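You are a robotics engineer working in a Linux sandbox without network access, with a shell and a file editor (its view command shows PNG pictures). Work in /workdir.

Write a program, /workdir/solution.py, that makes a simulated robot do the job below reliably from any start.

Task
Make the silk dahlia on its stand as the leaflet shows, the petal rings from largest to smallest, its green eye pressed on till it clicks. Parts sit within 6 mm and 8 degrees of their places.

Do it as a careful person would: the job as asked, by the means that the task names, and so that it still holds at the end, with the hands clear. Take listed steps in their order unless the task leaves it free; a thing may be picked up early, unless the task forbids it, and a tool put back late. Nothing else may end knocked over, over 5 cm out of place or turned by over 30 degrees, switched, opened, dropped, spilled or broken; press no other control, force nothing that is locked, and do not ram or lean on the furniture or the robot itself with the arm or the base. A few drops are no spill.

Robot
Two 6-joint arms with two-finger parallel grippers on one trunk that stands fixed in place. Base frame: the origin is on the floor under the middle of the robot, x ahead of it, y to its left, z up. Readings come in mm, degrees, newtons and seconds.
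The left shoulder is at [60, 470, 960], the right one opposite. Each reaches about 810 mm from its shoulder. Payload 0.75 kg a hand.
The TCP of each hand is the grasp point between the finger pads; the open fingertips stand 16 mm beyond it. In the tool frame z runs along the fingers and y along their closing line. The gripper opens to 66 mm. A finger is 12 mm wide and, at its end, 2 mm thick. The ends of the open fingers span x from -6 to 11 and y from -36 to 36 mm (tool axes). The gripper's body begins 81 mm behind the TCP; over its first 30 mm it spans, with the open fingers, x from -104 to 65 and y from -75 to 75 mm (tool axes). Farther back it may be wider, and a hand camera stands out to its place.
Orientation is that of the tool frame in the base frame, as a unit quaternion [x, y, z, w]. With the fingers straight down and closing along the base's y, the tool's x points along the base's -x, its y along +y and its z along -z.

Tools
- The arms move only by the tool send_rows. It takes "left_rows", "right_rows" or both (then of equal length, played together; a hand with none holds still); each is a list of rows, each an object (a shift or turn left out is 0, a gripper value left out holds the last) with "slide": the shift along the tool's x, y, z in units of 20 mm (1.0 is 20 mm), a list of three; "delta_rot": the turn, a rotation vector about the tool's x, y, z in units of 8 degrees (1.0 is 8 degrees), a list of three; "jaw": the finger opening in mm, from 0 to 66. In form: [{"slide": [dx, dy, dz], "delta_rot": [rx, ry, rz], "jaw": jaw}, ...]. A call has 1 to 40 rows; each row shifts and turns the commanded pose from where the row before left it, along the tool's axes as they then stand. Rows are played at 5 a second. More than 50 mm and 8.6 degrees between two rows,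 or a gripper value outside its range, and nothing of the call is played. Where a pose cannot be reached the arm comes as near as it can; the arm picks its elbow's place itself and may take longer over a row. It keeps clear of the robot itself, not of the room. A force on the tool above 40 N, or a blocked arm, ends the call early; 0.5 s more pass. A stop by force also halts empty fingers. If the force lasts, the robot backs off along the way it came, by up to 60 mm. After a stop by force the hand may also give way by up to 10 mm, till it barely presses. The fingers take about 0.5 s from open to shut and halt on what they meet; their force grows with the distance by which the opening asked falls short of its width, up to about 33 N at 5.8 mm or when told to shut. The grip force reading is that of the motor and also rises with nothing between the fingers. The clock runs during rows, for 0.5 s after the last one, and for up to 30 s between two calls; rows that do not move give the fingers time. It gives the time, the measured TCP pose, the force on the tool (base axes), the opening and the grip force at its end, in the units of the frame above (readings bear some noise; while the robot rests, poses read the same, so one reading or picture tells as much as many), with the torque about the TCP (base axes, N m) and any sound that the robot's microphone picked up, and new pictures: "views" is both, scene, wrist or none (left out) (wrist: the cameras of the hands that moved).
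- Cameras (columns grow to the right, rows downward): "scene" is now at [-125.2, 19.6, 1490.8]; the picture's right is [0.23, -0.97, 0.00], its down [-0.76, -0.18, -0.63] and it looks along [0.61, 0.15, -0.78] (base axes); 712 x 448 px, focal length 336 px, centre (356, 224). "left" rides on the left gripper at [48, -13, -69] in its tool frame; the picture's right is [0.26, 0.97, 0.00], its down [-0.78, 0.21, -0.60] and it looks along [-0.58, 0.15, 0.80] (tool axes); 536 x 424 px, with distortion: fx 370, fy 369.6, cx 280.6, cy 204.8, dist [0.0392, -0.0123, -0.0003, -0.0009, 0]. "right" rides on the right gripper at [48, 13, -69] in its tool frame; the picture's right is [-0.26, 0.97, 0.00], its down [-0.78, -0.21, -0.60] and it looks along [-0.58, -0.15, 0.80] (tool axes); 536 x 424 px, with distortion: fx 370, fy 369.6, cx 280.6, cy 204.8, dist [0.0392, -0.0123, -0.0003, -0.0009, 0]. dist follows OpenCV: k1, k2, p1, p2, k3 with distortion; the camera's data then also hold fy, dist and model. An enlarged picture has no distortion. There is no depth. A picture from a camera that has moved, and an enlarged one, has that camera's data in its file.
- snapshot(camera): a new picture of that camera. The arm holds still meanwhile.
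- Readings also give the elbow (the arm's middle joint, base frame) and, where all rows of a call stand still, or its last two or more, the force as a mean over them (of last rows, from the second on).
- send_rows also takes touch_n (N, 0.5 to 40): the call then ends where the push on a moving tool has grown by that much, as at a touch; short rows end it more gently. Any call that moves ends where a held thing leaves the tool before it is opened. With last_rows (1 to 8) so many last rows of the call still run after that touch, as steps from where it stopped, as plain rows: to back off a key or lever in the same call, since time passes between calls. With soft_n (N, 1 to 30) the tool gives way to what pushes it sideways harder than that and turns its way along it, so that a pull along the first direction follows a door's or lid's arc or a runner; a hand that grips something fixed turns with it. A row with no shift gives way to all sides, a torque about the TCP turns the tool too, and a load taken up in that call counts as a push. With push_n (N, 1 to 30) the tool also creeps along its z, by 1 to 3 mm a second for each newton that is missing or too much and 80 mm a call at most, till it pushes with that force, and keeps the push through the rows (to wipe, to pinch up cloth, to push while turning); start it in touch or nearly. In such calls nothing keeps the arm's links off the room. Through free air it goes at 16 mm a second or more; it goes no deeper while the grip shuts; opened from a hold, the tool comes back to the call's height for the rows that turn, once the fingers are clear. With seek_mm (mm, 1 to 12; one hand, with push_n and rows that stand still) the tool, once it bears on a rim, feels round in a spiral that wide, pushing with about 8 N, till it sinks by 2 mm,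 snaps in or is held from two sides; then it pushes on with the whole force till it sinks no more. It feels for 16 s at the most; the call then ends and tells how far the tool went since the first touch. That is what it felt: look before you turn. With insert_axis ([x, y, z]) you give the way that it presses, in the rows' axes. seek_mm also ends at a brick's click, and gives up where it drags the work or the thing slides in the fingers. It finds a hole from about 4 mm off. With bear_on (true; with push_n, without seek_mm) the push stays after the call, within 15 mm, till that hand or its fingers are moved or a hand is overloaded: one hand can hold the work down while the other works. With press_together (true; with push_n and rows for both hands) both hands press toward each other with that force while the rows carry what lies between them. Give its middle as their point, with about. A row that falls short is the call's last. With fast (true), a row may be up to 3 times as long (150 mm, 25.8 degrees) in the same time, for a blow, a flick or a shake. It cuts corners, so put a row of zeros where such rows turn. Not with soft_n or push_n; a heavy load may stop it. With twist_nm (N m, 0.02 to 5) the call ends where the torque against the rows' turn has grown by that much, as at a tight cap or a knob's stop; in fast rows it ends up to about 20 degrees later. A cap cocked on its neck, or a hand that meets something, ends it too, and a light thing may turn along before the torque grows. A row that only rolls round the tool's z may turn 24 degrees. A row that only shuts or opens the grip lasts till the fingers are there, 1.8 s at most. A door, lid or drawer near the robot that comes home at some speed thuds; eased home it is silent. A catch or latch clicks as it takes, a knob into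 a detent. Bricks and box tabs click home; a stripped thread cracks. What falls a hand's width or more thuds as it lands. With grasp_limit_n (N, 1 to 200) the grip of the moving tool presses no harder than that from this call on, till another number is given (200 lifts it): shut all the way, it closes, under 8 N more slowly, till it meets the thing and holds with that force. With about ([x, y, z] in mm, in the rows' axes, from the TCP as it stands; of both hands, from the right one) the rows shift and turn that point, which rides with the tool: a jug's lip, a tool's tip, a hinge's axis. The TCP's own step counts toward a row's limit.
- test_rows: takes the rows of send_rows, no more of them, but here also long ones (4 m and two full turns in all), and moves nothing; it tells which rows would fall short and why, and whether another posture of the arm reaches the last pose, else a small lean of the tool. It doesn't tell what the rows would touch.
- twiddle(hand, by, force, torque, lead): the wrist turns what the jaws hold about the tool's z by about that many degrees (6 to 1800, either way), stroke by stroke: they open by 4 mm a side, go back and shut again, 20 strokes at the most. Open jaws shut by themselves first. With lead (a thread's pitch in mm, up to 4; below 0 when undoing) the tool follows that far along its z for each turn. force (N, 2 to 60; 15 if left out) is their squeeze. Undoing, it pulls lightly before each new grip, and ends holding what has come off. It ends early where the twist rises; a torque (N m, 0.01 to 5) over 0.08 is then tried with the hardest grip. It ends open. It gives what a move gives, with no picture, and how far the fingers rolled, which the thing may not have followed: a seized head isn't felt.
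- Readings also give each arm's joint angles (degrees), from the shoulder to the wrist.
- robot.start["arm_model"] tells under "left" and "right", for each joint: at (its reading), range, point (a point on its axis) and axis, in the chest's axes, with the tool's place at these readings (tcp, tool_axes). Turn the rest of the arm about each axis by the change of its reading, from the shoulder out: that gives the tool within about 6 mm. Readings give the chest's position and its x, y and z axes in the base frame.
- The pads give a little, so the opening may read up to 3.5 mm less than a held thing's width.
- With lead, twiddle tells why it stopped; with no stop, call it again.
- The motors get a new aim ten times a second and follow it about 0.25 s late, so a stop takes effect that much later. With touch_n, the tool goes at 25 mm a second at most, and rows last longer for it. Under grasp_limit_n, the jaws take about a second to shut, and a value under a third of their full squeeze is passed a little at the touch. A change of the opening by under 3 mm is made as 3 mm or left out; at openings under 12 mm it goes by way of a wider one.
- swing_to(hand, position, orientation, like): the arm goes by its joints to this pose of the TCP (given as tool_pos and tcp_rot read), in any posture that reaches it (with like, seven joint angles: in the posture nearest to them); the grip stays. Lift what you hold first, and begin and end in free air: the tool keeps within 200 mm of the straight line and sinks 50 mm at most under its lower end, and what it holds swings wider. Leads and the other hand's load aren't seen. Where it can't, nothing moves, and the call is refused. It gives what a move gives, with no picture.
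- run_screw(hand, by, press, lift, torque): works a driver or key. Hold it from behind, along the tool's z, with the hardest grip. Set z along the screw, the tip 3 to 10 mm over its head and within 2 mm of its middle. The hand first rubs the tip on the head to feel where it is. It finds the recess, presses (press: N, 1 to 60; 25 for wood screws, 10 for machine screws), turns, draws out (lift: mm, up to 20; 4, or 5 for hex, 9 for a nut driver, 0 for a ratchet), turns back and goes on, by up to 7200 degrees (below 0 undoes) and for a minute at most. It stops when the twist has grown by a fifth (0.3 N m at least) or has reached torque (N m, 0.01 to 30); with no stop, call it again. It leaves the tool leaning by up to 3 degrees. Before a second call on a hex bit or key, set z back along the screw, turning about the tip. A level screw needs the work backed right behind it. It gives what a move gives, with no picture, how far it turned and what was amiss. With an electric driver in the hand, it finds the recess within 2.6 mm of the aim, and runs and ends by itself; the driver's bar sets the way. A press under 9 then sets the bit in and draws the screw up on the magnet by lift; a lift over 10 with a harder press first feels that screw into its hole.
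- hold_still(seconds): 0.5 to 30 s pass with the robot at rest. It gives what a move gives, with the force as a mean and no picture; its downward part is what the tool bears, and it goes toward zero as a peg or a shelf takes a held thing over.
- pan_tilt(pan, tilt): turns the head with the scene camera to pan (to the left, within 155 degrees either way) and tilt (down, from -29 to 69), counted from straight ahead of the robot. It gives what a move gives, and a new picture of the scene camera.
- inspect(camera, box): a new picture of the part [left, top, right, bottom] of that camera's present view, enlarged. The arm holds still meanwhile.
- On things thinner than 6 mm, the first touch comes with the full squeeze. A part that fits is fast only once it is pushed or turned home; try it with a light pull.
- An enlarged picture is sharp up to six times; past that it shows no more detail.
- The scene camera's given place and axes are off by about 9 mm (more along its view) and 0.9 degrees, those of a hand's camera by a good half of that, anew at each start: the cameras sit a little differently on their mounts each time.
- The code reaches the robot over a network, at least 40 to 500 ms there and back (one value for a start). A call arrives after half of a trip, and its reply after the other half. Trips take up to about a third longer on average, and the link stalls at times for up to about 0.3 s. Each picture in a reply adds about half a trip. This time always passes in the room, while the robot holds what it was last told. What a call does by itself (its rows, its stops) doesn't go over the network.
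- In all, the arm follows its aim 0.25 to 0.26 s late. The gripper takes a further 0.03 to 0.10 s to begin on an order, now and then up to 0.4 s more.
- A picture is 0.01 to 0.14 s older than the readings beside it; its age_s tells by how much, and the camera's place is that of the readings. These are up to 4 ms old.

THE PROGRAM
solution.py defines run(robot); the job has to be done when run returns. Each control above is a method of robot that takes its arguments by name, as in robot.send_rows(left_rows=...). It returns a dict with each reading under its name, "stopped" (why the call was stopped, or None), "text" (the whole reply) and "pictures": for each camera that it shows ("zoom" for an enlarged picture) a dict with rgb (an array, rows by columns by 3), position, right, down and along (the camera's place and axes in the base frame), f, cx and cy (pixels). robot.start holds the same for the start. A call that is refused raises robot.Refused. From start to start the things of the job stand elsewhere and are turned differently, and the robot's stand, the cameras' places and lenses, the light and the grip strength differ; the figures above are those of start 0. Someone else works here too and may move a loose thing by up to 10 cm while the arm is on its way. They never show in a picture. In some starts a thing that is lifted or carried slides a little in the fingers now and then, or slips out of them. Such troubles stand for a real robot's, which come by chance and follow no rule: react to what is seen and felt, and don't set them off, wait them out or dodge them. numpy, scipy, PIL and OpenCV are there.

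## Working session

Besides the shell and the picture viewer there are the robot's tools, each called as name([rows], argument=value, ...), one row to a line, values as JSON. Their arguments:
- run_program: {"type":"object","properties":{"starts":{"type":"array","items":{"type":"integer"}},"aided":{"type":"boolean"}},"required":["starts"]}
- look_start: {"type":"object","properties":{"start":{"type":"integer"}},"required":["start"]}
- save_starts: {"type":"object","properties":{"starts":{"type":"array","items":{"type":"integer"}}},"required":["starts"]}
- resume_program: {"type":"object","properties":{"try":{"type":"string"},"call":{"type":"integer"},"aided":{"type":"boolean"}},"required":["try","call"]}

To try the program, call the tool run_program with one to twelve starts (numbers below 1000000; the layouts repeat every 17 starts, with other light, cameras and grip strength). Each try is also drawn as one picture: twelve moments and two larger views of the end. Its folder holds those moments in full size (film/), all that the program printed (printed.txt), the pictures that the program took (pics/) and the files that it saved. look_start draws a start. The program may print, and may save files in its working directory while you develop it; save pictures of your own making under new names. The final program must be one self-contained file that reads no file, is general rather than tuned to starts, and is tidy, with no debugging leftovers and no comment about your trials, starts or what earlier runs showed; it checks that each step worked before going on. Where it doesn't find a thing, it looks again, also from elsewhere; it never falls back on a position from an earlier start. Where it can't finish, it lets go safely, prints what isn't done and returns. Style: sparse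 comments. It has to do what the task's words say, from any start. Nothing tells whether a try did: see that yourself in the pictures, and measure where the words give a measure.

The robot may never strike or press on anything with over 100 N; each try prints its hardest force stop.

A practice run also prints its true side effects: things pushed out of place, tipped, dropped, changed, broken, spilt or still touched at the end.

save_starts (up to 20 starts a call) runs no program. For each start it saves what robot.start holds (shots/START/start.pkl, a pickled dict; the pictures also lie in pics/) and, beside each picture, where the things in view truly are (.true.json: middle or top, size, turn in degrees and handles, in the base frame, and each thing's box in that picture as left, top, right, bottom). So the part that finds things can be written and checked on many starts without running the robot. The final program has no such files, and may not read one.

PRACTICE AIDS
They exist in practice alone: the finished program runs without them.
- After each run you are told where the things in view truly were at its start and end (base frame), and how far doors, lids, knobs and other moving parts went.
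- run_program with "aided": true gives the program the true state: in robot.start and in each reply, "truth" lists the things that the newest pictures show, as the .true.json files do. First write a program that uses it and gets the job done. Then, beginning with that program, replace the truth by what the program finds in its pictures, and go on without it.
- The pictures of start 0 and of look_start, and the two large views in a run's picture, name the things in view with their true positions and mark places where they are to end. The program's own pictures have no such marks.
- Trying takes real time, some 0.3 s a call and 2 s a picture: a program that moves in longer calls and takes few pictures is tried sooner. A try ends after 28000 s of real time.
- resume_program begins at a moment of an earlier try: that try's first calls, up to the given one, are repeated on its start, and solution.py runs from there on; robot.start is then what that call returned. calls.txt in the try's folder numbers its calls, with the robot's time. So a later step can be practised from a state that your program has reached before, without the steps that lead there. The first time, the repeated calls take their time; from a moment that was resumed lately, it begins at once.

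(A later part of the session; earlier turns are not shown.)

```bash
cd /workdir && cat src/g_job.py
```

```text
TRIES = 12
PRESS = 26


class Part:
    """A loose part. Depths count down from the top of its hub; `outside` is the depth of a grip round the whole of it."""

    def __init__(self, name, colour, size, length, face=6.4, rim=0, lean=60, outside=None):
        self.name, self.colour, self.size, self.length, self.face, self.rim = name, colour, size, length, face, rim
        self.leans = np.arange(lean, -1, -3)
        self.outside = outside is not None
        self.depth = outside if self.outside else 6.1 if length < 10 else 7.7
        self.width = size if self.outside else 13
        self.jaw = min(size + 12, 66) if self.outside else 22
        self.place, self.seen_axis, self.leaves, self.threaded = None, None, np.zeros(3), False
        self.tried, self.ruled_out, self.too_small = [], [], []

    def doubts(self, place):
        return sum(norm(place - out) < 20 for out in self.ruled_out)

    def grip_point(self, hand):
        return hand.tip - ([2, 0, 1.5] if self.colour in ("leaf", "lime") else [0, 0, 2] if self.outside else [4.6, 0, 0.8])


def leaflet_parts():
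    return [Part("first leaf collar", "leaf", 124, 18, face=5.9, lean=65),
            Part("second leaf collar", "leaf", 124, 18, face=5.9, lean=65),
            Part("calyx", "green", 48, 12, lean=50),
            Part("124 mm ring", "pink", 124, 9, rim=3, lean=44),
            Part("110 mm ring", "pink", 110, 9, rim=11, lean=44),
            Part("96 mm ring", "pink", 96, 9, rim=15, lean=39),
            Part("82 mm ring", "pink", 82, 9, rim=17, lean=33),
            Part("62 mm ring", "pink", 62, 9, rim=19, outside=-11),
            Part("48 mm ring", "cream", 48, 9, rim=15, outside=-8),
            Part("stamen crown", "yellow", 30, 9, face=8.55, rim=5, outside=-1),
            Part("eye", "lime", 16, 14, outside=4.7)]


class Job:
    def __init__(self, robot):
        self.robot = robot
        self.setbacks = Trouble, robot.Refused, ValueError, cv2.error  # the last two from a fit to a useless picture
        self.hands = [Hand(robot, name) for name in HANDS]
        self.stem, self.parts = Part("stem", "green", 13, STEM_LENGTH), leaflet_parts()
        self.upper_collar, self.cups, (self.crown, self.eye) = self.parts[1], self.parts[-4:-2], self.parts[-2:]
        self.loose = [self.stem, *self.parts]
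        self.head = self.table = self.tabletop = self.stand = self.block = self.tip = self.leaves = self.offered = None
        self.walls, self.tries = [], 0
        self.aligned = self.stem_taken = self.clicked = False

    def other(self, hand):
        return self.hands[hand is self.hands[0]]

    def seat(self, part):
        """How far below the stem's tip the top of a part belongs."""
        return KNOB - sum(below.length for below in self.parts[:self.parts.index(part) + 1])

    def flower(self):
        """The stand and what is on it as posts: x, y, radius, top."""
        posts = [] if self.stand is None else [(*self.stand[:2], 52, self.stand[2])]
        if self.tip is not None:
            posts.append((*self.tip[:2], 6, self.tip[2] + 5))
            if self.under_leaves():
                return posts + [(*(self.tip + self.leaves * out)[:2], 13, self.tip[2] - KNOB + 10) for out in (-46, -22, 22, 46)]
            posts += [(*self.tip[:2], part.size / 2 + 2, self.tip[2] - self.seat(part) + part.rim)
                      for part in self.parts if part not in self.loose]
        return posts

    def under_leaves(self):
        """Whether a part has fallen onto the stand, below the leaves on the stem."""
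        part = self.offered
        return part in self.parts[1:3] and part.place is not None and STAND_TOP < part.place[2] < self.tip[2] - KNOB + 12

    def holder(self, doubt=0):
        """The block that the stem comes in, as posts."""
        posts = [] if self.block is None else [(*self.block[:2], 22, self.block[2])]
        return posts if self.stem.place is None else [*posts, (*self.stem.place[:2], 8 + doubt, self.stem.place[2])]

    def others(self, part):
        """The other loose parts, as posts."""
        return [(*other.place[:2], min(other.size / 2, 50), other.place[2] + other.rim)
                for other in self.parts if other in self.loose and other is not part and other.place is not None]

    def posts(self):
        return self.walls + self.flower() + self.holder(12 if self.aligned else 45)

    def take_stock(self, table, parts):
        """Give these parts their places, where the map shows them."""
        table.open &= self.tabletop & ~table.covered(self.walls)
        if self.stand is None:
            self.stand = table.stand(np.r_[np.mean(AREA, 1), STAND_TOP], 700)
        table.open &= ~table.covered([(x, y, radius + 5, top + 5) for x, y, radius, top in self.flower()])
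        if self.stem in parts:
            self.stem.place = tip = table.standing_stem()
            if self.stem_taken and (tip is None or min(norm((tip - hole)[:2]) for hole in (self.block, self.stand)) > 30):
                self.stem.place = table.lying_stem()
            elif tip is not None and not self.stem_taken:
                self.block = tip - UP * 146
        known = [(*part.place[:2], part.size / 3, part.place[2]) for part in self.parts if part.place is not None]
        table.open &= ~table.covered(known)
        for part, places in table.find([part for part in parts if part is not self.stem], self.holder()).items():
            taken = [other.place for other in self.parts if other.place is not None and other.colour in ("leaf", "green")]
            places = [place for place in places if part.doubts(place) < 2 and all(norm(other - place) > 20 for other in taken)]
            part.place = min(places, key=part.doubts, default=None)

    def survey(self):
        """Find the things on the table with the head's camera."""
        hand = min(self.hands, key=lambda hand: hand.p[2])
        self.go(hand, hand.parking())
        self.robot.tag = 'survey'  # dev
        table = self.table = Table(self.head.tiles())
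        self.robot.snapshot(camera='scene'); self.robot.tag = None  # dev
        if self.tip is None:
            self.tabletop, self.walls = table.top(), table.leaflet()
        self.stand = self.stand if self.aligned else None
        old = [part.place for part in self.loose]  # dev
        for part in self.loose:
            part.place = None
        self.take_stock(table, [part for part in self.loose if all(hand.load is not part for hand in self.hands)])
        for part, o in zip(self.loose, old):  # dev
            if part.place is None or o is not None and norm(o - part.place) > 25: note('SURVEY', part.name, o, part.place)

    def follow_stand(self):
        """Where the head's camera shows the stand elsewhere, a hand's camera decides."""
        seen = self.table.stand(self.stand, 130)
        if seen is not None and norm(seen - self.stand) > 10:
            what, old = ("stand's hole", self.stand) if self.tip is None else ("stem's tip", self.tip)
            hand = min(self.hands, key=lambda hand: (hand.load is not None, norm(seen - hand.shoulder)))
            guess = old + (seen - self.stand) * (self.tries % 3 != 0)
            self.face(hand, guess, 220, 40)
            shift = self.sight_level(hand, what, guess, 45) - old
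            note('NOTE stand moved', seen - self.stand, shift)
            if norm(shift) > 7:
                self.stand, self.tip = self.stand + shift, None if self.tip is None else self.tip + shift
                self.survey()

    def search(self, found):
        """Look over the table with the hands' cameras till something is found."""
        for x, y in ((600, 90), (380, 130), (560, 400), (380, 400)):
            for hand in self.hands:
                if found():
                    return
                spot = np.array([x, y * hand.side, TABLE])
                note('NOTE search', spot)
                try:
                    self.face(hand, spot, 340, 35)
                except Trouble:
                    continue
                missing = [part for part in self.loose if part.place is None and all(h.load is not part for h in self.hands)]
                self.take_stock(Table([hand.look(spot, 400)]), missing)

    def search_flower(self, part):
        """Look for a part that has fallen into the flower or onto the stand; gives the hand to take it out."""
        heights = [self.tip[2] - self.seat(part) + 12] + [STAND_TOP + part.length] * (part in self.parts[1:3])
        for height, hand in itertools.product(heights, self.hands[::1 if self.tries % 2 else -1]):
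            part.place = np.r_[self.tip[:2], height]
            try:
                part.place, axis = self.locate(hand, part, max(40, part.size / 2 + 15) if part.colour == "pink" else 40)
            except Trouble:
                continue
            note('NOTE in flower', part.place - self.tip, axis)
            side = across(part.place - self.tip, UP) if self.under_leaves() else axis
            hand = sorted(self.hands, key=lambda hand: angle(side, hand.shoulder - part.place))[self.tries % 3 == 0]
            if self.under_leaves() and axis[2] < 0.9:
                self.turn_over(hand, part, part.place, axis)
                raise Trouble(f"the {part.name} lay tipped on the stand")
            return hand

    def need(self, part):
        """Find a part; gives the hand to take it, the farther one where the nearer doesn't serve."""
        if part.place is None:
            self.survey()
        if part is self.offered:
            place = None if part.place is None or part.doubts(part.place) else part.place
            hand = self.search_flower(part) if place is None or part.colour == "pink" else None
            if hand:
                return hand
            part.place = place
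        self.search(lambda: part.place is not None)
        if part.place is None:
            part.ruled_out.clear()
            raise Trouble(f"the {part.name} is not to be seen")
        near, far = sorted(self.hands, key=lambda hand: norm(part.place - hand.shoulder))
        serves = self.tries % 4 != 3 and self.can_place(near, part)
        return near if serves or norm((part.place - far.shoulder)[:2]) > 690 else far

    def go(self, hand, q, **options):
        other = self.other(hand)
        if norm(other.q - other.parking()) > 8:
            other.follow(route(other, other.parking(), self.posts() + shadow(hand), other.load_balls()))
        hand.follow(route(hand, q, self.posts(), hand.load_balls()), **options)

    def rate(self, hand, spots, point, R, load=NOTHING):
        """The cost of bringing a point of the tool to each of the spots, for many tool axes."""
        rated = [rate_poses(hand, spot - R @ point, R, self.posts(), load) for spot in spots]
        rolls = np.array([q[:, 5] for q, _ in rated])
        return np.max([cost for _, cost in rated], 0) + np.ptp(rolls, 0) / 20 + np.abs(rolls[0]) / 150

    def stance(self, hand, spots, point, R, extra=0.0, load=NOTHING):
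        cost = self.rate(hand, spots, point, R, load) + extra
        if np.isinf(cost.min()):
            raise Trouble(f"a place is out of the {hand.hand} hand's reach")
        return R[np.argmin(cost)]

    def face(self, hand, target, distance, lean=23, axis=UP):
        """Bring the hand's camera before the target; at a lean of 23 it looks along the axis."""
        point = hand.before_camera(distance)
        R, leans = leanings(axis, np.arange(-12, 64, 5))
        extra = np.abs(leans - lean) / 4 + norm(hand.ik(target - R @ point, R) - hand.q) / 100
        R = self.stance(hand, [target], point, R, extra, OPEN_FINGERS)
        self.go(hand, hand.ik(target - R @ point, R), jaw=None if hand.load else 60, rest=2)

    def sight(self, hand, what, guess, spread, axis=UP):
        """Find a feature of the stem or the stand, first in a wide picture if need be."""
        shape, detail, least, fits = FEATURES[what]
        if spread > 10:
            guess = find_shape(hand.look(guess, spread + 6), guess, [axis], shape, detail, spread, fits)[0]
        view = hand.look(guess, 9)
        point, _, share = find_shape(view, guess, [axis], shape, detail, min(spread, 10), fits)
        if share < 0.8: note('   sight', what, point, 'share %.2f' % share)
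        if share < least - 0.15 * (hand.load is self.stem):
            raise Trouble(f"the {what} is not where it was expected")
        return view, point

    def sight_level(self, hand, what, guess, spread):
        """A feature's place from one view, where its height is known."""
        view, point = self.sight(hand, what, guess, spread)
        return view.on_plane(view.project(point), guess)

    def measure(self, hand, what, guess, spread, distance=140):
        """A feature's place from two views."""
        rays = []
        for lean in (48, 20):
            self.face(hand, guess, distance, lean)
            view, guess = self.sight(hand, what, guess, spread)
            rays.append((view.eye, guess - view.eye))
            spread = 6
        return crossing(rays)[0] if angle(rays[0][1], rays[1][1]) > 12 else guess

    def outline(self, hand, part):
        """The top and axis of the crown or the stem, however it lies, from its outline in slanting views."""
        planes, ways = [], unit(UP + heading(hand.q[0] + 20 * self.tries + np.array([180, 300, 60, 120, 240, 0])))
        clear = gap_to(part.place + ways[:, None] * np.arange(25, 100, 10)[:, None], self.posts()).min(1)
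        for way in ways[np.argsort(-np.minimum(clear, 15), kind="stable")]:
            if len(planes) < 3:
                try:
                    self.face(hand, part.place, 160 + part.length / 2, axis=way)
                except Trouble:
                    continue
                found = outline_planes(hand.look(part.place, 50 + part.length / 2), part.colour, part.place)
                planes += [found] * (len(found) > 5)
        if len(planes) > 1:
            top, axis, off = fit_outline(np.vstack(planes), PROFILES[part.colour], part.place)
            note('outline', len(planes), top, axis, 'off %.2f' % off)
            if off < 0.4 + part.length / 100:
                return top, axis
        part.ruled_out.append(part.place)
        raise Trouble(f"the {part.name} is not where it was seen")

    def calibrate(self, hand):
        """Learn the arm's and its camera's errors by looking at one hub from many postures."""
        hand.forget()
        self.need(self.stem)
        near = sorted((part for part in self.parts[2:9] if part.place is not None),
                      key=lambda part: abs(norm(part.place[:2] - hand.shoulder[:2]) - 470))
        if not near:
            raise Trouble("no petal ring is to be seen")
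        part = near[self.tries % min(len(near), 3)]
        spot, biases, misses = part.place, [], 0
        for q in viewing_poses(hand, spot, self.posts(), 11):
            self.go(hand, q, jaw=60, rest=3)
            poses, mark = self.hub(hand, part, spot, UP, 35 if hand.sightings else 55 + 5 * self.tries, 45)
< truncated lines 275-599 >
... hand.held
        if part.outside and part is not self.eye or abs(lean_of(axis)) > 75:
            return True
        covered, reached = hand.tip[2] - top[2], (top - hand.tip + [5, 0, 0]) @ axis
        note('   covered %.1f reached %.1f' % (covered, reached))
        leeway = self.tries / 2
        return covered > 2.8 - leeway and (reached < 10 + leeway if part is self.eye else reached > 5.3 - leeway)

    def pick(self, hand, part):
        for _ in range(4 * (part is self.crown and part.place[2] < STAND_TOP)):
            top, axis = self.outline(hand, part)
            self.offered, part.place = None, top
            if axis[2] > 0.55:
                break
            self.turn_over(hand, part, top, axis)
        top, axis = self.locate(hand, part)
        if top[2] < STAND_TOP:
            self.offered = None
        if not self.offered and part.size > 62:
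            with contextlib.suppress(Trouble):
                self.face(hand, top, 220, axis=axis)
        if not self.offered and part.size > 62 and part.colour == "pink":
            span = petal_span(hand.look(top, 80), top + 0.7 * part.rim * axis, axis)
            note('span', part.size, span)
            if span < part.size - 15:
                part.too_small.append(part.place)
                raise Trouble(f"a smaller ring lies where the {part.name} was expected")
        under, way = self.under_leaves(), self.grasp(hand, part, top, axis)
        if under:
            self.draw_out(hand)
        hand.move(hand.p + unit(UP - way) * 28, step=8, rest=2)
        self.in_hand(hand)

    def in_hand(self, hand):
        """Measure how the part sits in the fingers; gives the lower end of its bore, and its axis."""
        part, (top, axis) = hand.load, hand.held
        if hand.width < 0.6 * part.width:
            raise Trouble(f"the {part.name} is not in the fingers")
        poses, mark = self.hub(hand, part, hand.at(top), hand.R @ axis, 6, 28)
        if mark < 0.4:
            poses, mark = self.hub(hand, part, hand.at(top), hand.R @ axis, 16, 28 if part is self.eye else 56)
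        if mark < 0.4:
            raise Trouble(f"the {part.name} sits badly in the fingers")
        seen, seen_axis = min(poses, key=lambda pose: angle(pose[1], hand.R @ axis))
        sight, square = unit(seen - hand.view.eye) @ hand.R, part is self.eye or not part.outside
        seen_axis, earlier = seen_axis @ hand.R, part.seen_axis
        held = (seen - hand.p) @ hand.R, likely_axis(seen_axis, sight, axis, 0.015 if part is self.eye else 0.006, square)
        if part is self.eye:
            likely = unit(seen_axis + earlier) if earlier is not None and angle(seen_axis, earlier) < 3 else held[1]
            held, part.seen_axis = (held[0] + 5 * (likely - seen_axis), likely), seen_axis
        note('in hand', held[0], 'moved %.1f turned %.1f' % (norm(held[0] - top), angle(held[1], axis)), 'lean %.1f side %.1f' % (lean_of(held[1]), np.degrees(held[1][1])), 'seen %.1f %.1f' % (lean_of(seen_axis), np.degrees(seen_axis[1])), 'mark %.2f' % mark, hand.width)
        if part is self.upper_collar:
            part.leaves = find_leaves(hand.look(seen, 60), seen, hand.R @ held[1]) @ hand.R
        hand.held = held
        return held[0] - held[1] * part.length, held[1]

    def bring_over(self, hand, part):
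        """Carry the held part to just above the stem's tip; gives the lower end of its bore."""
        for tilt in (3.5, 4, 5, 6) if part is self.eye else (6, 6, 6, 6):
            (top, axis), leaves = hand.held, part.leaves
            end = top - axis * part.length
            R = leanings(UP, [lean_of(axis)])[0]
            R = R @ turn_onto(axis, R[0].T @ UP)
            extra = self.askew(R @ leaves) if part is self.upper_collar else 0.0
            R = self.stance(hand, [self.tip + UP * 40, self.tip - UP * 12], end, R, extra)
            if part.colour == "leaf" and self.leaves is not None: note('askew', angle(R @ part.leaves, self.leaves))
            self.go(hand, hand.ik(self.tip + UP * 40 - R @ end, R), rest=2)
            end, now = self.in_hand(hand)
            if angle(now, axis) < 8 and abs(np.cross(leaves, part.leaves) @ now) < 0.045:
                R = turn_onto(R @ now, UP) @ R
                hand.move(self.tip + UP * 22 - R @ end, R, 6)
                hand.lower(self.tip, end, [15, 10, 7, 5])
                end, now = self.in_hand(hand)
                if angle(hand.R @ now, UP) < tilt:
                    hand.hover(self.tip, end, 3.5, 0.5)
                    return end
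        raise Trouble(f"the {part.name} doesn't keep still in the fingers")

    def slide_on(self, hand, part, end):
        """Lower the part along the stem, and let it go once the tip shows through it."""
        if not hand.sink(self.tip, end, 3):
            return False
        least = part.length + (-2 if part is self.crown else 1)
        deep = least if part.outside else min(45, self.seat(part) + part.length - 8)
        hand.lower(self.tip, end, np.linspace(-5, -deep, int(deep / 7) + 2)[1:])
        through = hand.sink(self.tip, end, least)
        share = find_shape(hand.look(self.tip, 9), self.tip, [UP], tip_lines, 0.14, 6, is_green)[2]
        note('down', hand.at(end) - self.tip, hand.force, 'share %.2f' % share)
        return through and share > 0.55

    def press_on(self, hand, part, end):
        """Push the eye till it clicks; False if it lands beside the tip. If it jams, it is left on the tip."""
        hand.heard_click = False
        try:
            hand.sink(self.tip, end, 1.5)
            for _ in range(25):
                depth = (self.tip - hand.at(end))[2]
                if hand.heard_click or hand.force[2] > (PRESS if depth > 3.5 else 8.5):
                    break
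                hand.creep(self.tip - UP * (depth + 3), end, within=0.8 if depth > 2.5 else 5)
        finally:
            self.clicked = hand.heard_click
        note('pressed', hand.at(end) - self.tip, hand.force)
        if depth > 5 and not self.clicked:
            hand.move(hand.p + UP * (depth - 5))
        return self.clicked or depth > 3.5 and angle(hand.R @ self.in_hand(hand)[1], UP) < 12

    def press_again(self):
        """Take a new grip on the eye where it sits on the tip."""
        hand = min(self.hands, key=lambda hand: self.placing_costs(hand, self.eye)[1].min())
        self.eye.place = self.tip + UP * 9
        self.grasp(hand, self.eye, self.locate(hand, self.eye)[0], UP)
        end = self.in_hand(hand)[0]
        self.tip = np.r_[hand.at(end)[:2], self.tip[2]]
        if not self.press_on(hand, self.eye, end):
            raise Trouble("the eye doesn't go on")
        self.let_go(hand, end)

    def is_on(self, part):
        """Whether the part's top shows on the stem at the height where it belongs; twice, unless it was let go there."""
        def hub_lines(view, top, axis):
            return np.vstack([circle_lines(top, axis, radius, 96) for radius in (3, part.face)])

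        wanted = 1 if part.threaded else 2
        for look, hand in enumerate(sorted(self.hands, key=lambda hand: norm(hand.p - self.tip)) * 2):
            if (look or self.tries) and part is not self.eye:
                with contextlib.suppress(Trouble):
                    self.face(hand, self.tip, 130)
                    self.sight_tip(hand)
            axis = unit(self.tip - self.stand + UP * 17)
            top = self.tip - axis * (-4 if part is self.eye else self.seat(part))
            self.face(hand, top, 170, 55)
            if part is self.eye:
                poses, share = self.eye_pose(hand, top, UP, 6, 14)
                seen = poses[0][0]
            else:
                seen, _, share = find_shape(hand.look(top, 18), top, [UP], hub_lines, 0.4, 12, tilt=1)
            seen, miss = crossing([(hand.view.eye, seen - hand.view.eye), (top, axis)])
            note('top', part.name, 'dz %.1f miss %.1f share %.2f' % (seen[2] - top[2], miss, share))
            aside, low, high = (4, -8, 14) if part is self.eye else (2, -0.4 * part.length, 7)
            least = 0.5 if part in self.cups else 0.6 if part.outside else 0.42
            wanted -= share > least and miss < aside and low < seen[2] - top[2] < high
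            if not wanted:
                return True
        return False

    def put_on(self, part):
        if not (part is self.offered and self.is_on(part)):
            self.thread(self.need(part), part)
        elif part is self.eye and not self.clicked:
            self.press_again()
        if part is self.eye and not self.clicked:
            raise Trouble("the eye has not clicked")
        if not self.is_on(part):
            raise Trouble(f"the {part.name} is not seen in its place")
        self.loose.remove(part)
        self.offered = None

    def thread(self, hand, part):
        direct = self.can_place(hand, part) and part.place[2] < STAND_TOP
        if direct:
            if part is self.upper_collar:
                self.sight_leaves(hand)
            self.find_tip(hand, part)
        self.pick(hand, part)
        if not (direct and -20 < lean_of(hand.held[1]) < 75):
            raise Trouble(f"the {part.name} has to be taken anew")
        self.offered = part
        for _ in range(4):
            end = self.bring_over(hand, part)
            if (self.press_on if part is self.eye else self.slide_on)(hand, part, end):
                break
            note('MISS', hand.at(end) - self.tip, hand.force)
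            hand.look(hand.at(hand.held[0]), 12)
            hand.move(hand.p + UP * (self.tip[2] + 25 - hand.at(end)[2]), step=8)
            self.face(self.other(hand), self.tip, 130)
            self.sight_tip(self.other(hand))
        else:
            raise Trouble(f"the {part.name} doesn't go on the stem")
        self.let_go(hand, end)

    def let_go(self, hand, end):
        """Open only a little, so that no finger catches in the petals, and rise over the tip."""
        part = hand.load
        part.threaded = True
        hand.release(max(hand.width, part.width) + {self.eye: 4, self.crown: 3}.get(part, 6))
        if part is self.eye:
            hand.move(hand.p + UP * 14 - unit(across(hand.R[:, 0], UP)) * 14, step=5)
        hand.move(hand.p + UP * (self.tip[2] + 30 - hand.at(end)[2]), step=12)

    def resting_pose(self, hand, middle):
        """A free spot for the middle of the held part and tool axes that set it near upright; the stem is laid flat."""
        part, (top, axis) = hand.load, hand.held
        R = leanings(UP, np.arange(-80, 81, 2))[0][::3]
        rim = np.vstack([circle(top + axis * part.rim, axis, part.size / 2), circle(top - axis * part.length, axis, 8)])
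        lifts = UP * -((rim - middle) @ R[:, 2].T).min(0)[:, None]
        tilts = np.abs(angle(R @ axis, UP) - 90 * (part is self.stem))
        hands = [hand] if self.can_place(hand, part) else self.hands
        best = np.inf, None, None
        spots = self.table.free_spots(hands, max(part.size, part.length) / 2, self.others(part), self.posts())
        for rank, spot in enumerate(spots):
            if rank / 2 > best[0]:
                break
            outward = (R @ axis) @ unit(across(spot - hand.shoulder, UP))
            cost = self.rate(hand, [spot + lifts, spot + lifts + UP * 40], middle, R)
            cost += tilts / 2 + 30 * np.maximum(outward + 0.2, 0) + rank / 2
            if cost.min() < best[0]:
                best = cost.min(), spot + lifts[np.argmin(cost)], R[np.argmin(cost)]
        if np.isinf(best[0]):
            raise Trouble(f"there is no room to put the {part.name} down")
        return best[1:]

    def set_down(self, hand):
        middle = hand.held[0] - hand.held[1] * hand.load.length / 2
        spot, R = self.resting_pose(hand, middle)
        note('set down', hand.load.name, spot, 'tilt %.0f' % angle(R @ hand.held[1], UP))
        self.go(hand, hand.ik(spot + UP * 45 - R @ middle, R))
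        hand.move(spot + UP * 15 - R @ middle, R, 8)
        hand.lower(spot, middle, [10, 6, 3, 1, 0, -1, -2])
        hand.release(min(hand.width + 14, 66))
        self.offered = None
        return spot

    def back_off(self, hand):
        """Go straight up, over the stem's tip if that is near."""
        fingers = hand.at(hand.tip)
        near = self.tip is not None and norm((fingers - self.tip)[:2]) < 70
        try:
            hand.rise(np.clip(self.tip[2] + 40 - fingers[2], 35, 90) if near else 35)
        except Trouble:
            hand.move(hand.p - heading(hand.q[0]) * 40, step=10)

    def come_free(self, hand):
        """Back off; fingers that are empty, or have shut on the stem or the fixed eye, open first."""
        hand.grip(None)
        at_stem = self.tip is not None and norm((hand.at(hand.tip) - self.tip)[:2]) < 25
        if hand.width < (7 if at_stem else 2) or hand.load is self.eye and self.clicked:
            hand.load = None
        if not hand.load:
            hand.grip(max(hand.width, 22))
        self.back_off(hand)

    def recover(self):
        for hand in self.hands:
            self.come_free(hand)
            if hand.load and hand.load is not self.stem:
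                self.set_down(hand)
                self.back_off(hand)
        self.survey()
        if self.aligned:
            self.follow_stand()

    def attempt(self, step, *args):
        print('==', step.__name__, [getattr(a, 'name', None) or a.hand for a in args])  # dev
        for self.tries in range(TRIES):
            try:
                if self.tries:
                    self.recover()
                return step(*args)
            except self.setbacks as trouble:
                reason = trouble
                note('TROUBLE', trouble if isinstance(trouble, Trouble) else _tb.format_exc())
        raise Trouble(reason)

    def work(self):
        for hand in self.hands:
            with contextlib.suppress(self.robot.Refused):
                hand.swing(PARK)
        self.head = Head(self.robot)
        self.attempt(self.survey)
        for hand in self.hands:
            self.attempt(self.calibrate, hand)
        self.attempt(self.align)
        self.attempt(self.set_stem)
        for part in self.parts:
            self.attempt(self.put_on, part)

    def put_away(self, hand):
        """Put down what the hand still holds, and take it away."""
        for _ in range(4):
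            with contextlib.suppress(*self.setbacks):
                self.come_free(hand)
                if hand.load:
                    self.set_down(hand)
                    self.back_off(hand)
                return hand.follow(route(hand, PARK, self.posts(), hand.load_balls()))
        print(f"The {hand.hand} hand could not be put away.")


def run(robot):
    job = Job(robot)
    try:
        job.work()
    except job.setbacks as trouble:
        print(f"Stopped, as {trouble}. Not in place: {', '.join(part.name for part in job.loose)}.")
    finally:
        for hand in sorted(job.hands, key=lambda hand: hand.load is None):
            job.put_away(hand)
```

run_program(starts=[237,242,241,236,239,240], aided=true)

```text
start 237: the program ran to its end; ended at 1636 s after 839 calls; force stops 0; side effects: none; picture: runs/088_start237/film.png
truly, at the start (base frame, mm): flower stand middle [483.0, -13.0, 760.0], turned -55.0 degrees; dahlia stem middle [552.0, -308.0, 837.0], turned -90.0 degrees; dahlia leaf collar middle [513.0, -190.0, 757.0], turned -90.0 degrees; dahlia leaf collar middle [596.0, -194.0, 757.0], turned -74.0 degrees; dahlia calyx middle [445.0, -150.0, 754.0], turned -90.0 degrees; petal ring middle [517.0, 416.0, 754.0], turned -6.0 degrees; petal ring middle [339.0, 277.0, 758.0], turned 142.0 degrees; petal ring middle [350.0, 424.0, 760.0], turned -20.0 degrees; petal ring middle [531.0, 216.0, 761.0], turned -93.0 degrees; petal ring middle [324.0, -200.0, 762.0], turned -97.0 degrees; petal ring middle [372.0, -347.0, 760.0], turned 133.0 degrees; stamen crown middle [585.0, -360.0, 750.0], turned 158.0 degrees; flower eye middle [447.0, -336.0, 755.0], turned -54.0 degrees; dahlia trimmings board middle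 [465.0, -230.0, 757.0], turned -90.0 degrees; dahlia parts board middle [472.0, 336.0, 747.0], turned -96.0 degrees; dahlia leaflet middle [790.0, 93.0, 873.0], turned -100.0 degrees
truly, at the end (base frame, mm): flower stand middle [483.0, -13.0, 760.0], turned -55.0 degrees; dahlia stem middle [482.0, -12.0, 835.0], turned 83.0 degrees; dahlia leaf collar middle [482.0, -13.0, 811.0], turned -14.0 degrees; dahlia leaf collar middle [483.0, -13.0, 829.0], turned -14.0 degrees; petal ring middle [481.0, -12.0, 856.0], turned 77.0 degrees; petal ring middle [482.0, -12.0, 869.0], turned -30.0 degrees; petal ring middle [481.0, -11.0, 881.0], turned 59.0 degrees; petal ring middle [531.0, 216.0, 761.0], turned -93.0 degrees; petal ring middle [324.0, -200.0, 762.0], turned -97.0 degrees; petal ring middle [372.0, -347.0, 760.0], turned 133.0 degrees; stamen crown middle [585.0, -360.0, 750.0], turned 158.0 degrees; flower eye middle [447.0, -336.0, 755.0], turned -54.0 degrees; dahlia parts board middle [472.0, 336.0, 747.0], turned -96.0 degrees

start 242: the program ran to its end; ended at 1573 s after 837 calls; force stops 0; side effects: none; picture: runs/088_start242/film.png
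truly, at the start (base frame, mm): flower stand middle [424.0, 57.0, 760.0], turned -79.0 degrees; dahlia stem middle [552.0, -358.0, 837.0], turned -90.0 degrees; dahlia leaf collar middle [331.0, -198.0, 757.0], turned -51.0 degrees; dahlia leaf collar middle [630.0, -363.0, 750.0], turned 121.0 degrees; dahlia calyx middle [499.0, -215.0, 754.0], turned -71.0 degrees; petal ring middle [497.0, 380.0, 754.0], turned -93.0 degrees; petal ring middle [308.0, 212.0, 758.0], turned 86.0 degrees; petal ring middle [322.0, 419.0, 760.0], turned -175.0 degrees; petal ring middle [446.0, 227.0, 761.0], turned 35.0 degrees; petal ring middle [592.0, -167.0, 762.0], turned -107.0 degrees; petal ring middle [377.0, -298.0, 760.0], turned -77.0 degrees; stamen crown middle [534.0, -398.0, 755.0], turned -158.0 degrees; flower eye middle [480.0, -369.0, 755.0], turned 17.0 degrees; dahlia parts board middle [446.0, 306.0, 747.0], turned -93.0 degrees; dahlia trimmings board middle [465.0, -280.0, 757.0], turned -90.0 degrees; dahlia leaflet middle [789.0, -41.0, 873.0], turned -78.0 degrees
truly, at the end (base frame, mm): flower stand middle [424.0, 57.0, 760.0], turned -79.0 degrees; dahlia stem middle [423.0, 58.0, 835.0], turned 163.0 degrees; dahlia leaf collar middle [423.0, 57.0, 811.0], turned 155.0 degrees; dahlia leaf collar middle [423.0, 58.0, 829.0], turned 152.0 degrees; petal ring middle [422.0, 58.0, 857.0], turned 26.0 degrees; petal ring middle [422.0, 58.0, 870.0], turned -164.0 degrees; petal ring middle [382.0, 154.0, 757.0], turned -24.0 degrees; petal ring middle [446.0, 227.0, 761.0], turned 35.0 degrees; petal ring middle [592.0, -166.0, 762.0], turned -107.0 degrees; petal ring middle [378.0, -298.0, 760.0], turned -77.0 degrees; stamen crown middle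 [535.0, -397.0, 755.0], turned -158.0 degrees; flower eye middle [481.0, -369.0, 755.0], turned 18.0 degrees; dahlia parts board middle [446.0, 306.0, 747.0], turned -93.0 degrees; dahlia trimmings board middle [466.0, -280.0, 757.0], turned -90.0 degrees
Stopped, as a smaller ring lies where the 96 mm ring was expected. Not in place: 96 mm ring, 82 mm ring, 62 mm ring, 48 mm ring, stamen crown, eye.

start 241: the program ran to its end; ended at 1565 s after 828 calls; force stops 0; side effects: none; picture: runs/088_start241/film.png
truly, at the start (base frame, mm): flower stand middle [493.0, 19.0, 760.0], turned -158.0 degrees; dahlia stem middle [552.0, -358.0, 837.0], turned -90.0 degrees; dahlia leaf collar middle [331.0, -362.0, 757.0], turned -92.0 degrees; dahlia leaf collar middle [609.0, -172.0, 757.0], turned 76.0 degrees; dahlia calyx middle [495.0, -223.0, 754.0], turned -100.0 degrees; petal ring middle [528.0, 413.0, 753.0], turned 37.0 degrees; petal ring middle [399.0, 179.0, 758.0], turned 96.0 degrees; petal ring middle [328.0, 416.0, 759.0], turned 157.0 degrees; petal ring middle [550.0, 214.0, 761.0], turned -90.0 degrees; petal ring middle [317.0, -190.0, 762.0], turned -174.0 degrees; petal ring middle [626.0, -332.0, 754.0], turned -90.0 degrees; stamen crown middle [555.0, -305.0, 755.0], turned 24.0 degrees; flower eye middle [477.0, -354.0, 755.0], turned -81.0 degrees; dahlia trimmings board middle [465.0, -280.0, 757.0], turned -90.0 degrees; dahlia parts board middle [465.0, 290.0, 747.0], turned -90.0 degrees
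truly, at the end (base frame, mm): flower stand middle [493.0, 19.0, 760.0], turned -158.0 degrees; dahlia stem middle [492.0, 18.0, 835.0], turned -138.0 degrees; dahlia leaf collar middle [492.0, 18.0, 811.0], turned 101.0 degrees; dahlia leaf collar middle [492.0, 17.0, 829.0], turned 99.0 degrees; petal ring middle [492.0, 17.0, 856.0], turned -84.0 degrees; petal ring middle [492.0, 18.0, 869.0], turned 94.0 degrees; petal ring middle [491.0, 16.0, 881.0], turned 52.0 degrees; petal ring middle [550.0, 214.0, 761.0], turned -90.0 degrees; petal ring middle [317.0, -190.0, 762.0], turned -174.0 degrees; petal ring middle [626.0, -332.0, 754.0], turned -90.0 degrees; stamen crown middle [555.0, -305.0, 755.0], turned 24.0 degrees; flower eye middle [477.0, -354.0, 755.0], turned -81.0 degrees; dahlia trimmings board middle [465.0, -280.0, 757.0], turned -90.0 degrees; dahlia parts board middle [465.0, 290.0, 747.0], turned -90.0 degrees

start 236: the program ran to its end; ended at 1336 s after 800 calls; force stops 0; side effects: none; picture: runs/088_start236/film.png
truly, at the start (base frame, mm): flower stand middle [380.0, 71.0, 760.0], turned 163.0 degrees; dahlia stem middle [562.0, -280.0, 837.0], turned -89.0 degrees; dahlia leaf collar middle [522.0, -162.0, 757.0], turned -89.0 degrees; dahlia leaf collar middle [589.0, -162.0, 757.0], turned -89.0 degrees; dahlia calyx middle [438.0, -98.0, 754.0], turned 44.0 degrees; petal ring middle [510.0, 406.0, 754.0], turned -5.0 degrees; petal ring middle [347.0, 308.0, 758.0], turned -96.0 degrees; petal ring middle [307.0, 464.0, 760.0], turned 43.0 degrees; petal ring middle [517.0, 267.0, 758.0], turned -109.0 degrees; petal ring middle [355.0, -89.0, 762.0], turned 89.0 degrees; petal ring middle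 [384.0, -311.0, 760.0], turned 25.0 degrees; stamen crown middle [487.0, -279.0, 755.0], turned 152.0 degrees; flower eye middle [388.0, -243.0, 755.0], turned -38.0 degrees; dahlia trimmings board middle [474.0, -203.0, 757.0], turned -89.0 degrees; dahlia parts board middle [443.0, 397.0, 747.0], turned -90.0 degrees; dahlia leaflet middle [775.0, 166.0, 873.0], turned -92.0 degrees
truly, at the end (base frame, mm): flower stand middle [380.0, 71.0, 760.0], turned 163.0 degrees; dahlia stem middle [379.0, 71.0, 835.0], turned -20.0 degrees; dahlia leaf collar middle [380.0, 71.0, 811.0], turned -8.0 degrees; dahlia leaf collar middle [379.0, 71.0, 829.0], turned -8.0 degrees; petal ring middle [378.0, 72.0, 856.0], turned 96.0 degrees; petal ring middle [378.0, 72.0, 869.0], turned 125.0 degrees; petal ring middle [378.0, 72.0, 881.0], turned -74.0 degrees; petal ring middle [517.0, 267.0, 758.0], turned -109.0 degrees; petal ring middle [355.0, -89.0, 762.0], turned 88.0 degrees; petal ring middle [384.0, -311.0, 760.0], turned 25.0 degrees; stamen crown middle [487.0, -279.0, 755.0], turned 152.0 degrees; flower eye middle [387.0, -244.0, 755.0], turned -38.0 degrees; dahlia parts board middle [443.0, 397.0, 747.0], turned -90.0 degrees

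start 239: the program ran to its end; ended at 1535 s after 926 calls; force stops 0; side effects: none; picture: runs/088_start239/film.png
truly, at the start (base frame, mm): flower stand middle [397.0, -22.0, 760.0], turned 150.0 degrees; dahlia stem middle [570.0, -413.0, 837.0], turned -90.0 degrees; dahlia leaf collar middle [532.0, -295.0, 757.0], turned -90.0 degrees; dahlia leaf collar middle [599.0, -295.0, 757.0], turned -90.0 degrees; dahlia calyx middle [464.0, -254.0, 754.0], turned -90.0 degrees; petal ring middle [564.0, 324.0, 754.0], turned -108.0 degrees; petal ring middle [366.0, 146.0, 758.0], turned -164.0 degrees; petal ring middle [299.0, 351.0, 757.0], turned -160.0 degrees; petal ring middle [561.0, 175.0, 761.0], turned -135.0 degrees; petal ring middle [349.0, -265.0, 762.0], turned 27.0 degrees; petal ring middle [418.0, -447.0, 760.0], turned 105.0 degrees; stamen crown middle [523.0, -434.0, 755.0], turned 156.0 degrees; flower eye middle [593.0, -478.0, 747.0], turned -56.0 degrees; dahlia trimmings board middle [483.0, -334.0, 757.0], turned -90.0 degrees; dahlia parts board middle [452.0, 232.0, 747.0], turned -93.0 degrees; dahlia leaflet middle [753.0, -85.0, 873.0], turned -89.0 degrees
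truly, at the end (base frame, mm): flower stand middle [397.0, -22.0, 760.0], turned 150.0 degrees; dahlia leaf collar middle [397.0, -23.0, 811.0], turned 57.0 degrees; dahlia leaf collar middle [396.0, -23.0, 829.0], turned 60.0 degrees; petal ring middle [395.0, -23.0, 857.0], turned 71.0 degrees; petal ring middle [396.0, -22.0, 870.0], turned -47.0 degrees; petal ring middle [518.0, 531.0, 752.0], turned 67.0 degrees; petal ring middle [561.0, 175.0, 761.0], turned -135.0 degrees; petal ring middle [346.0, -265.0, 762.0], turned 27.0 degrees; petal ring middle [418.0, -447.0, 760.0], turned 105.0 degrees; stamen crown middle [523.0, -434.0, 755.0], turned 156.0 degrees; flower eye middle [593.0, -478.0, 747.0], turned -56.0 degrees; dahlia trimmings board middle [483.0, -334.0, 757.0], turned -90.0 degrees
Stopped, as stopped in row 11 (left hand): the held thing left the tool; the commanded pose is now the measured one. Not in place: 96 mm ring, 82 mm ring, 62 mm ring, 48 mm ring, stamen crown, eye.

start 240: the program ran to its end; ended at 1436 s after 805 calls; force stops 0; side effects: none; picture: runs/088_start240/film.png
truly, at the start (base frame, mm): flower stand middle [486.0, 19.0, 760.0], turned 12.0 degrees; dahlia stem middle [557.0, -357.0, 837.0], turned -85.0 degrees; dahlia leaf collar middle [531.0, -148.0, 751.0], turned -73.0 degrees; dahlia leaf collar middle [600.0, -186.0, 757.0], turned -76.0 degrees; dahlia calyx middle [531.0, -261.0, 754.0], turned -49.0 degrees; petal ring middle [546.0, 415.0, 754.0], turned 118.0 degrees; petal ring middle [350.0, 174.0, 756.0], turned -91.0 degrees; petal ring middle [315.0, 353.0, 758.0], turned -79.0 degrees; petal ring middle [541.0, 198.0, 761.0], turned -84.0 degrees; petal ring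 middle [321.0, -212.0, 762.0], turned -65.0 degrees; petal ring middle [379.0, -329.0, 760.0], turned -65.0 degrees; stamen crown middle [391.0, -391.0, 755.0], turned 117.0 degrees; flower eye middle [536.0, -320.0, 755.0], turned 82.0 degrees; dahlia trimmings board middle [464.0, -286.0, 757.0], turned -85.0 degrees; dahlia parts board middle [471.0, 299.0, 747.0], turned -91.0 degrees
truly, at the end (base frame, mm): flower stand middle [486.0, 19.0, 760.0], turned 12.0 degrees; dahlia stem middle [487.0, 21.0, 835.0], turned 94.0 degrees; dahlia leaf collar middle [487.0, 21.0, 829.0], turned -23.0 degrees; dahlia leaf collar middle [486.0, 20.0, 811.0], turned -23.0 degrees; petal ring middle [487.0, 21.0, 856.0], turned 34.0 degrees; petal ring middle [487.0, 21.0, 869.0], turned 79.0 degrees; petal ring middle [488.0, 22.0, 881.0], turned -59.0 degrees; petal ring middle [541.0, 198.0, 761.0], turned -84.0 degrees; petal ring middle [321.0, -212.0, 762.0], turned -65.0 degrees; petal ring middle [379.0, -329.0, 760.0], turned -65.0 degrees; stamen crown middle [391.0, -391.0, 755.0], turned 117.0 degrees; flower eye middle [536.0, -320.0, 755.0], turned 82.0 degrees; dahlia parts board middle [471.0, 299.0, 747.0], turned -91.0 degrees; dahlia trimmings board middle [464.0, -287.0, 757.0], turned -85.0 degrees
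```

```bash
cd /workdir && cat tools/t.sh; for s in 242 239; do echo "##### $s"; grep -n -E "NOTE|TROUBLE|==|span|top " runs/088_start$s/notes.txt | tail -40; done
```

```text
#!/bin/bash
# t.sh RUNPREFIX: only the unusual lines
for d in /workdir/runs/$1*; do echo "#### $d"; grep -E "^==|TROUBLE|MISS|STOP|HEARD|SURVEY (ste.* None|[^s].*)$|sight.*share 0.[0-5]|set down|pressed|END|in hand.*(moved ([4-9]|[1-9][0-9])|turned ([6-9]|[1-9][0-9])|mark 0\.[0-3])|NOTE" $d/notes.txt | grep -v -E "SURVEY .*\] \[|SURVEY stem None None|HEARD snap" | awk '/^==/{h=$0;next}{if(h){print h;h=""};print}' | cut -c1-${2:-130}; done
##### 242
37:  [252] top first leaf collar dz 1.5 miss 0.4 share 0.77
38:== put_on ['second leaf collar']
50:  [311] top second leaf collar dz -0.8 miss 0.1 share 0.73
51:== put_on ['calyx']
61:  [362] top calyx dz -1.0 miss 0.1 share 0.76
62:== put_on ['124 mm ring']
65:  [373] span 124 114.0
73:  [415] top 124 mm ring dz 2.8 miss 0.0 share 0.85
74:== put_on ['110 mm ring']
77:  [425] span 110 102.0
84:  [450] NOTE DROP 110 mm ring [19.03 51.89 33.09]
85:  [452] TROUBLE test drop
86:  [471] top 110 mm ring dz -12.9 miss 3.1 share 0.52
87:  [477] top 110 mm ring dz -6.1 miss 0.2 share 0.44
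88:  [482] top 110 mm ring dz 1.0 miss 4.0 share 0.50
89:  [488] top 110 mm ring dz -5.5 miss 0.4 share 0.47
92:  [495] NOTE in flower [ 15.94  51.95 -60.77] [0. 0. 1.]
99:  [514] TROUBLE the 110 mm ring has to be taken anew
103:  [551] span 110 102.0
111:  [594] top 110 mm ring dz 2.3 miss 0.3 share 0.84
112:== put_on ['96 mm ring']
115:  [604] span 96 88.0
122:  [632] NOTE DROP 96 mm ring [-22.14  42.54  33.64]
123:  [634] TROUBLE test drop
124:  [653] top 96 mm ring dz -6.4 miss 0.3 share 0.87
125:  [658] top 96 mm ring dz -8.2 miss 0.0 share 0.82
126:  [663] top 96 mm ring dz -6.6 miss 0.2 share 0.85
127:  [668] top 96 mm ring dz -7.6 miss 0.3 share 0.81
144:  [725] span 96 76.0
145:  [725] TROUBLE a smaller ring lies where the 96 mm ring was expected
150:  [751] span 96 76.0
151:  [751] TROUBLE a smaller ring lies where the 96 mm ring was expected
156:  [774] NOTE search [600.  90. 740.]
159:  [787] span 96 76.0
160:  [787] TROUBLE a smaller ring lies where the 96 mm ring was expected
163:  [810] NOTE search [600.  90. 740.]
164:  [812] NOTE search [600. -90. 740.]
165:  [815] NOTE search [380. 130. 740.]
168:  [829] span 96 78.0
169:  [829] TROUBLE a smaller ring lies where the 96 mm ring was expected
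##### 239
66:  [345] top calyx dz -11.4 miss 0.1 share 0.61
67:  [350] top calyx dz -12.6 miss 0.0 share 0.56
77:  [403] top calyx dz 1.2 miss 0.4 share 0.80
78:== put_on ['124 mm ring']
81:  [414] span 124 114.0
89:  [455] top 124 mm ring dz 0.5 miss 0.1 share 0.46
90:== put_on ['110 mm ring']
93:  [466] span 110 102.0
100:  [491] NOTE DROP 110 mm ring [35.65 33.88 32.05]
101:  [493] TROUBLE test drop
102:  [511] top 110 mm ring dz -6.1 miss 0.2 share 0.49
103:  [516] top 110 mm ring dz 12.4 miss 0.6 share 0.34
104:  [521] top 110 mm ring dz -6.1 miss 0.2 share 0.85
105:  [526] top 110 mm ring dz 7.0 miss 1.5 share 0.33
108:  [532] NOTE in flower [ 34.06  34.38 -57.14] [0.25 0.26 0.93]
115:  [551] TROUBLE the 110 mm ring has to be taken anew
117:  [580] NOTE stand moved [-21.39  -1.63   0.  ] [-1.42  0.4   0.  ]
120:  [592] span 110 101.60000000000001
128:  [637] top 110 mm ring dz 0.8 miss 0.0 share 0.81
129:== put_on ['96 mm ring']
132:  [648] span 96 88.0
138:  [662] TROUBLE stopped in row 40 (left hand): the held thing left the tool; the commanded pose is now the measured one
140:  [680] NOTE stand moved [-22.01   0.66   0.  ] [-3.64 -0.3   0.  ]
141:  [684] top 96 mm ring dz -4.4 miss 2.0 share 0.45
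142:  [689] top 96 mm ring dz -9.6 miss 5.3 share 0.49
143:  [694] top 96 mm ring dz 9.8 miss 3.6 share 0.46
144:  [699] top 96 mm ring dz 6.3 miss 5.7 share 0.42
149:  [716] NOTE in flower [-18.23  -0.82 -16.73] [-0.88 -0.1   0.47]
157:  [739] TROUBLE the 96 mm ring has to be taken anew
161:  [775] span 96 88.0
168:  [802] NOTE DROP 96 mm ring [-25.05 -38.94  35.35]
169:  [804] TROUBLE test drop
170:  [824] top 96 mm ring dz -8.5 miss 4.6 share 0.44
171:  [830] top 96 mm ring dz -7.4 miss 0.0 share 0.50
172:  [836] top 96 mm ring dz 2.3 miss 3.7 share 0.47
173:  [842] top 96 mm ring dz -7.2 miss 0.2 share 0.41
176:  [848] NOTE in flower [-24.11 -37.72 -43.2 ] [-0.02 -0.11  0.99]
183:  [867] TROUBLE the 96 mm ring has to be taken anew
187:  [903] span 96 88.0
194:  [918] TROUBLE stopped in row 11 (left hand): the held thing left the tool; the commanded pose is now the measured one
```

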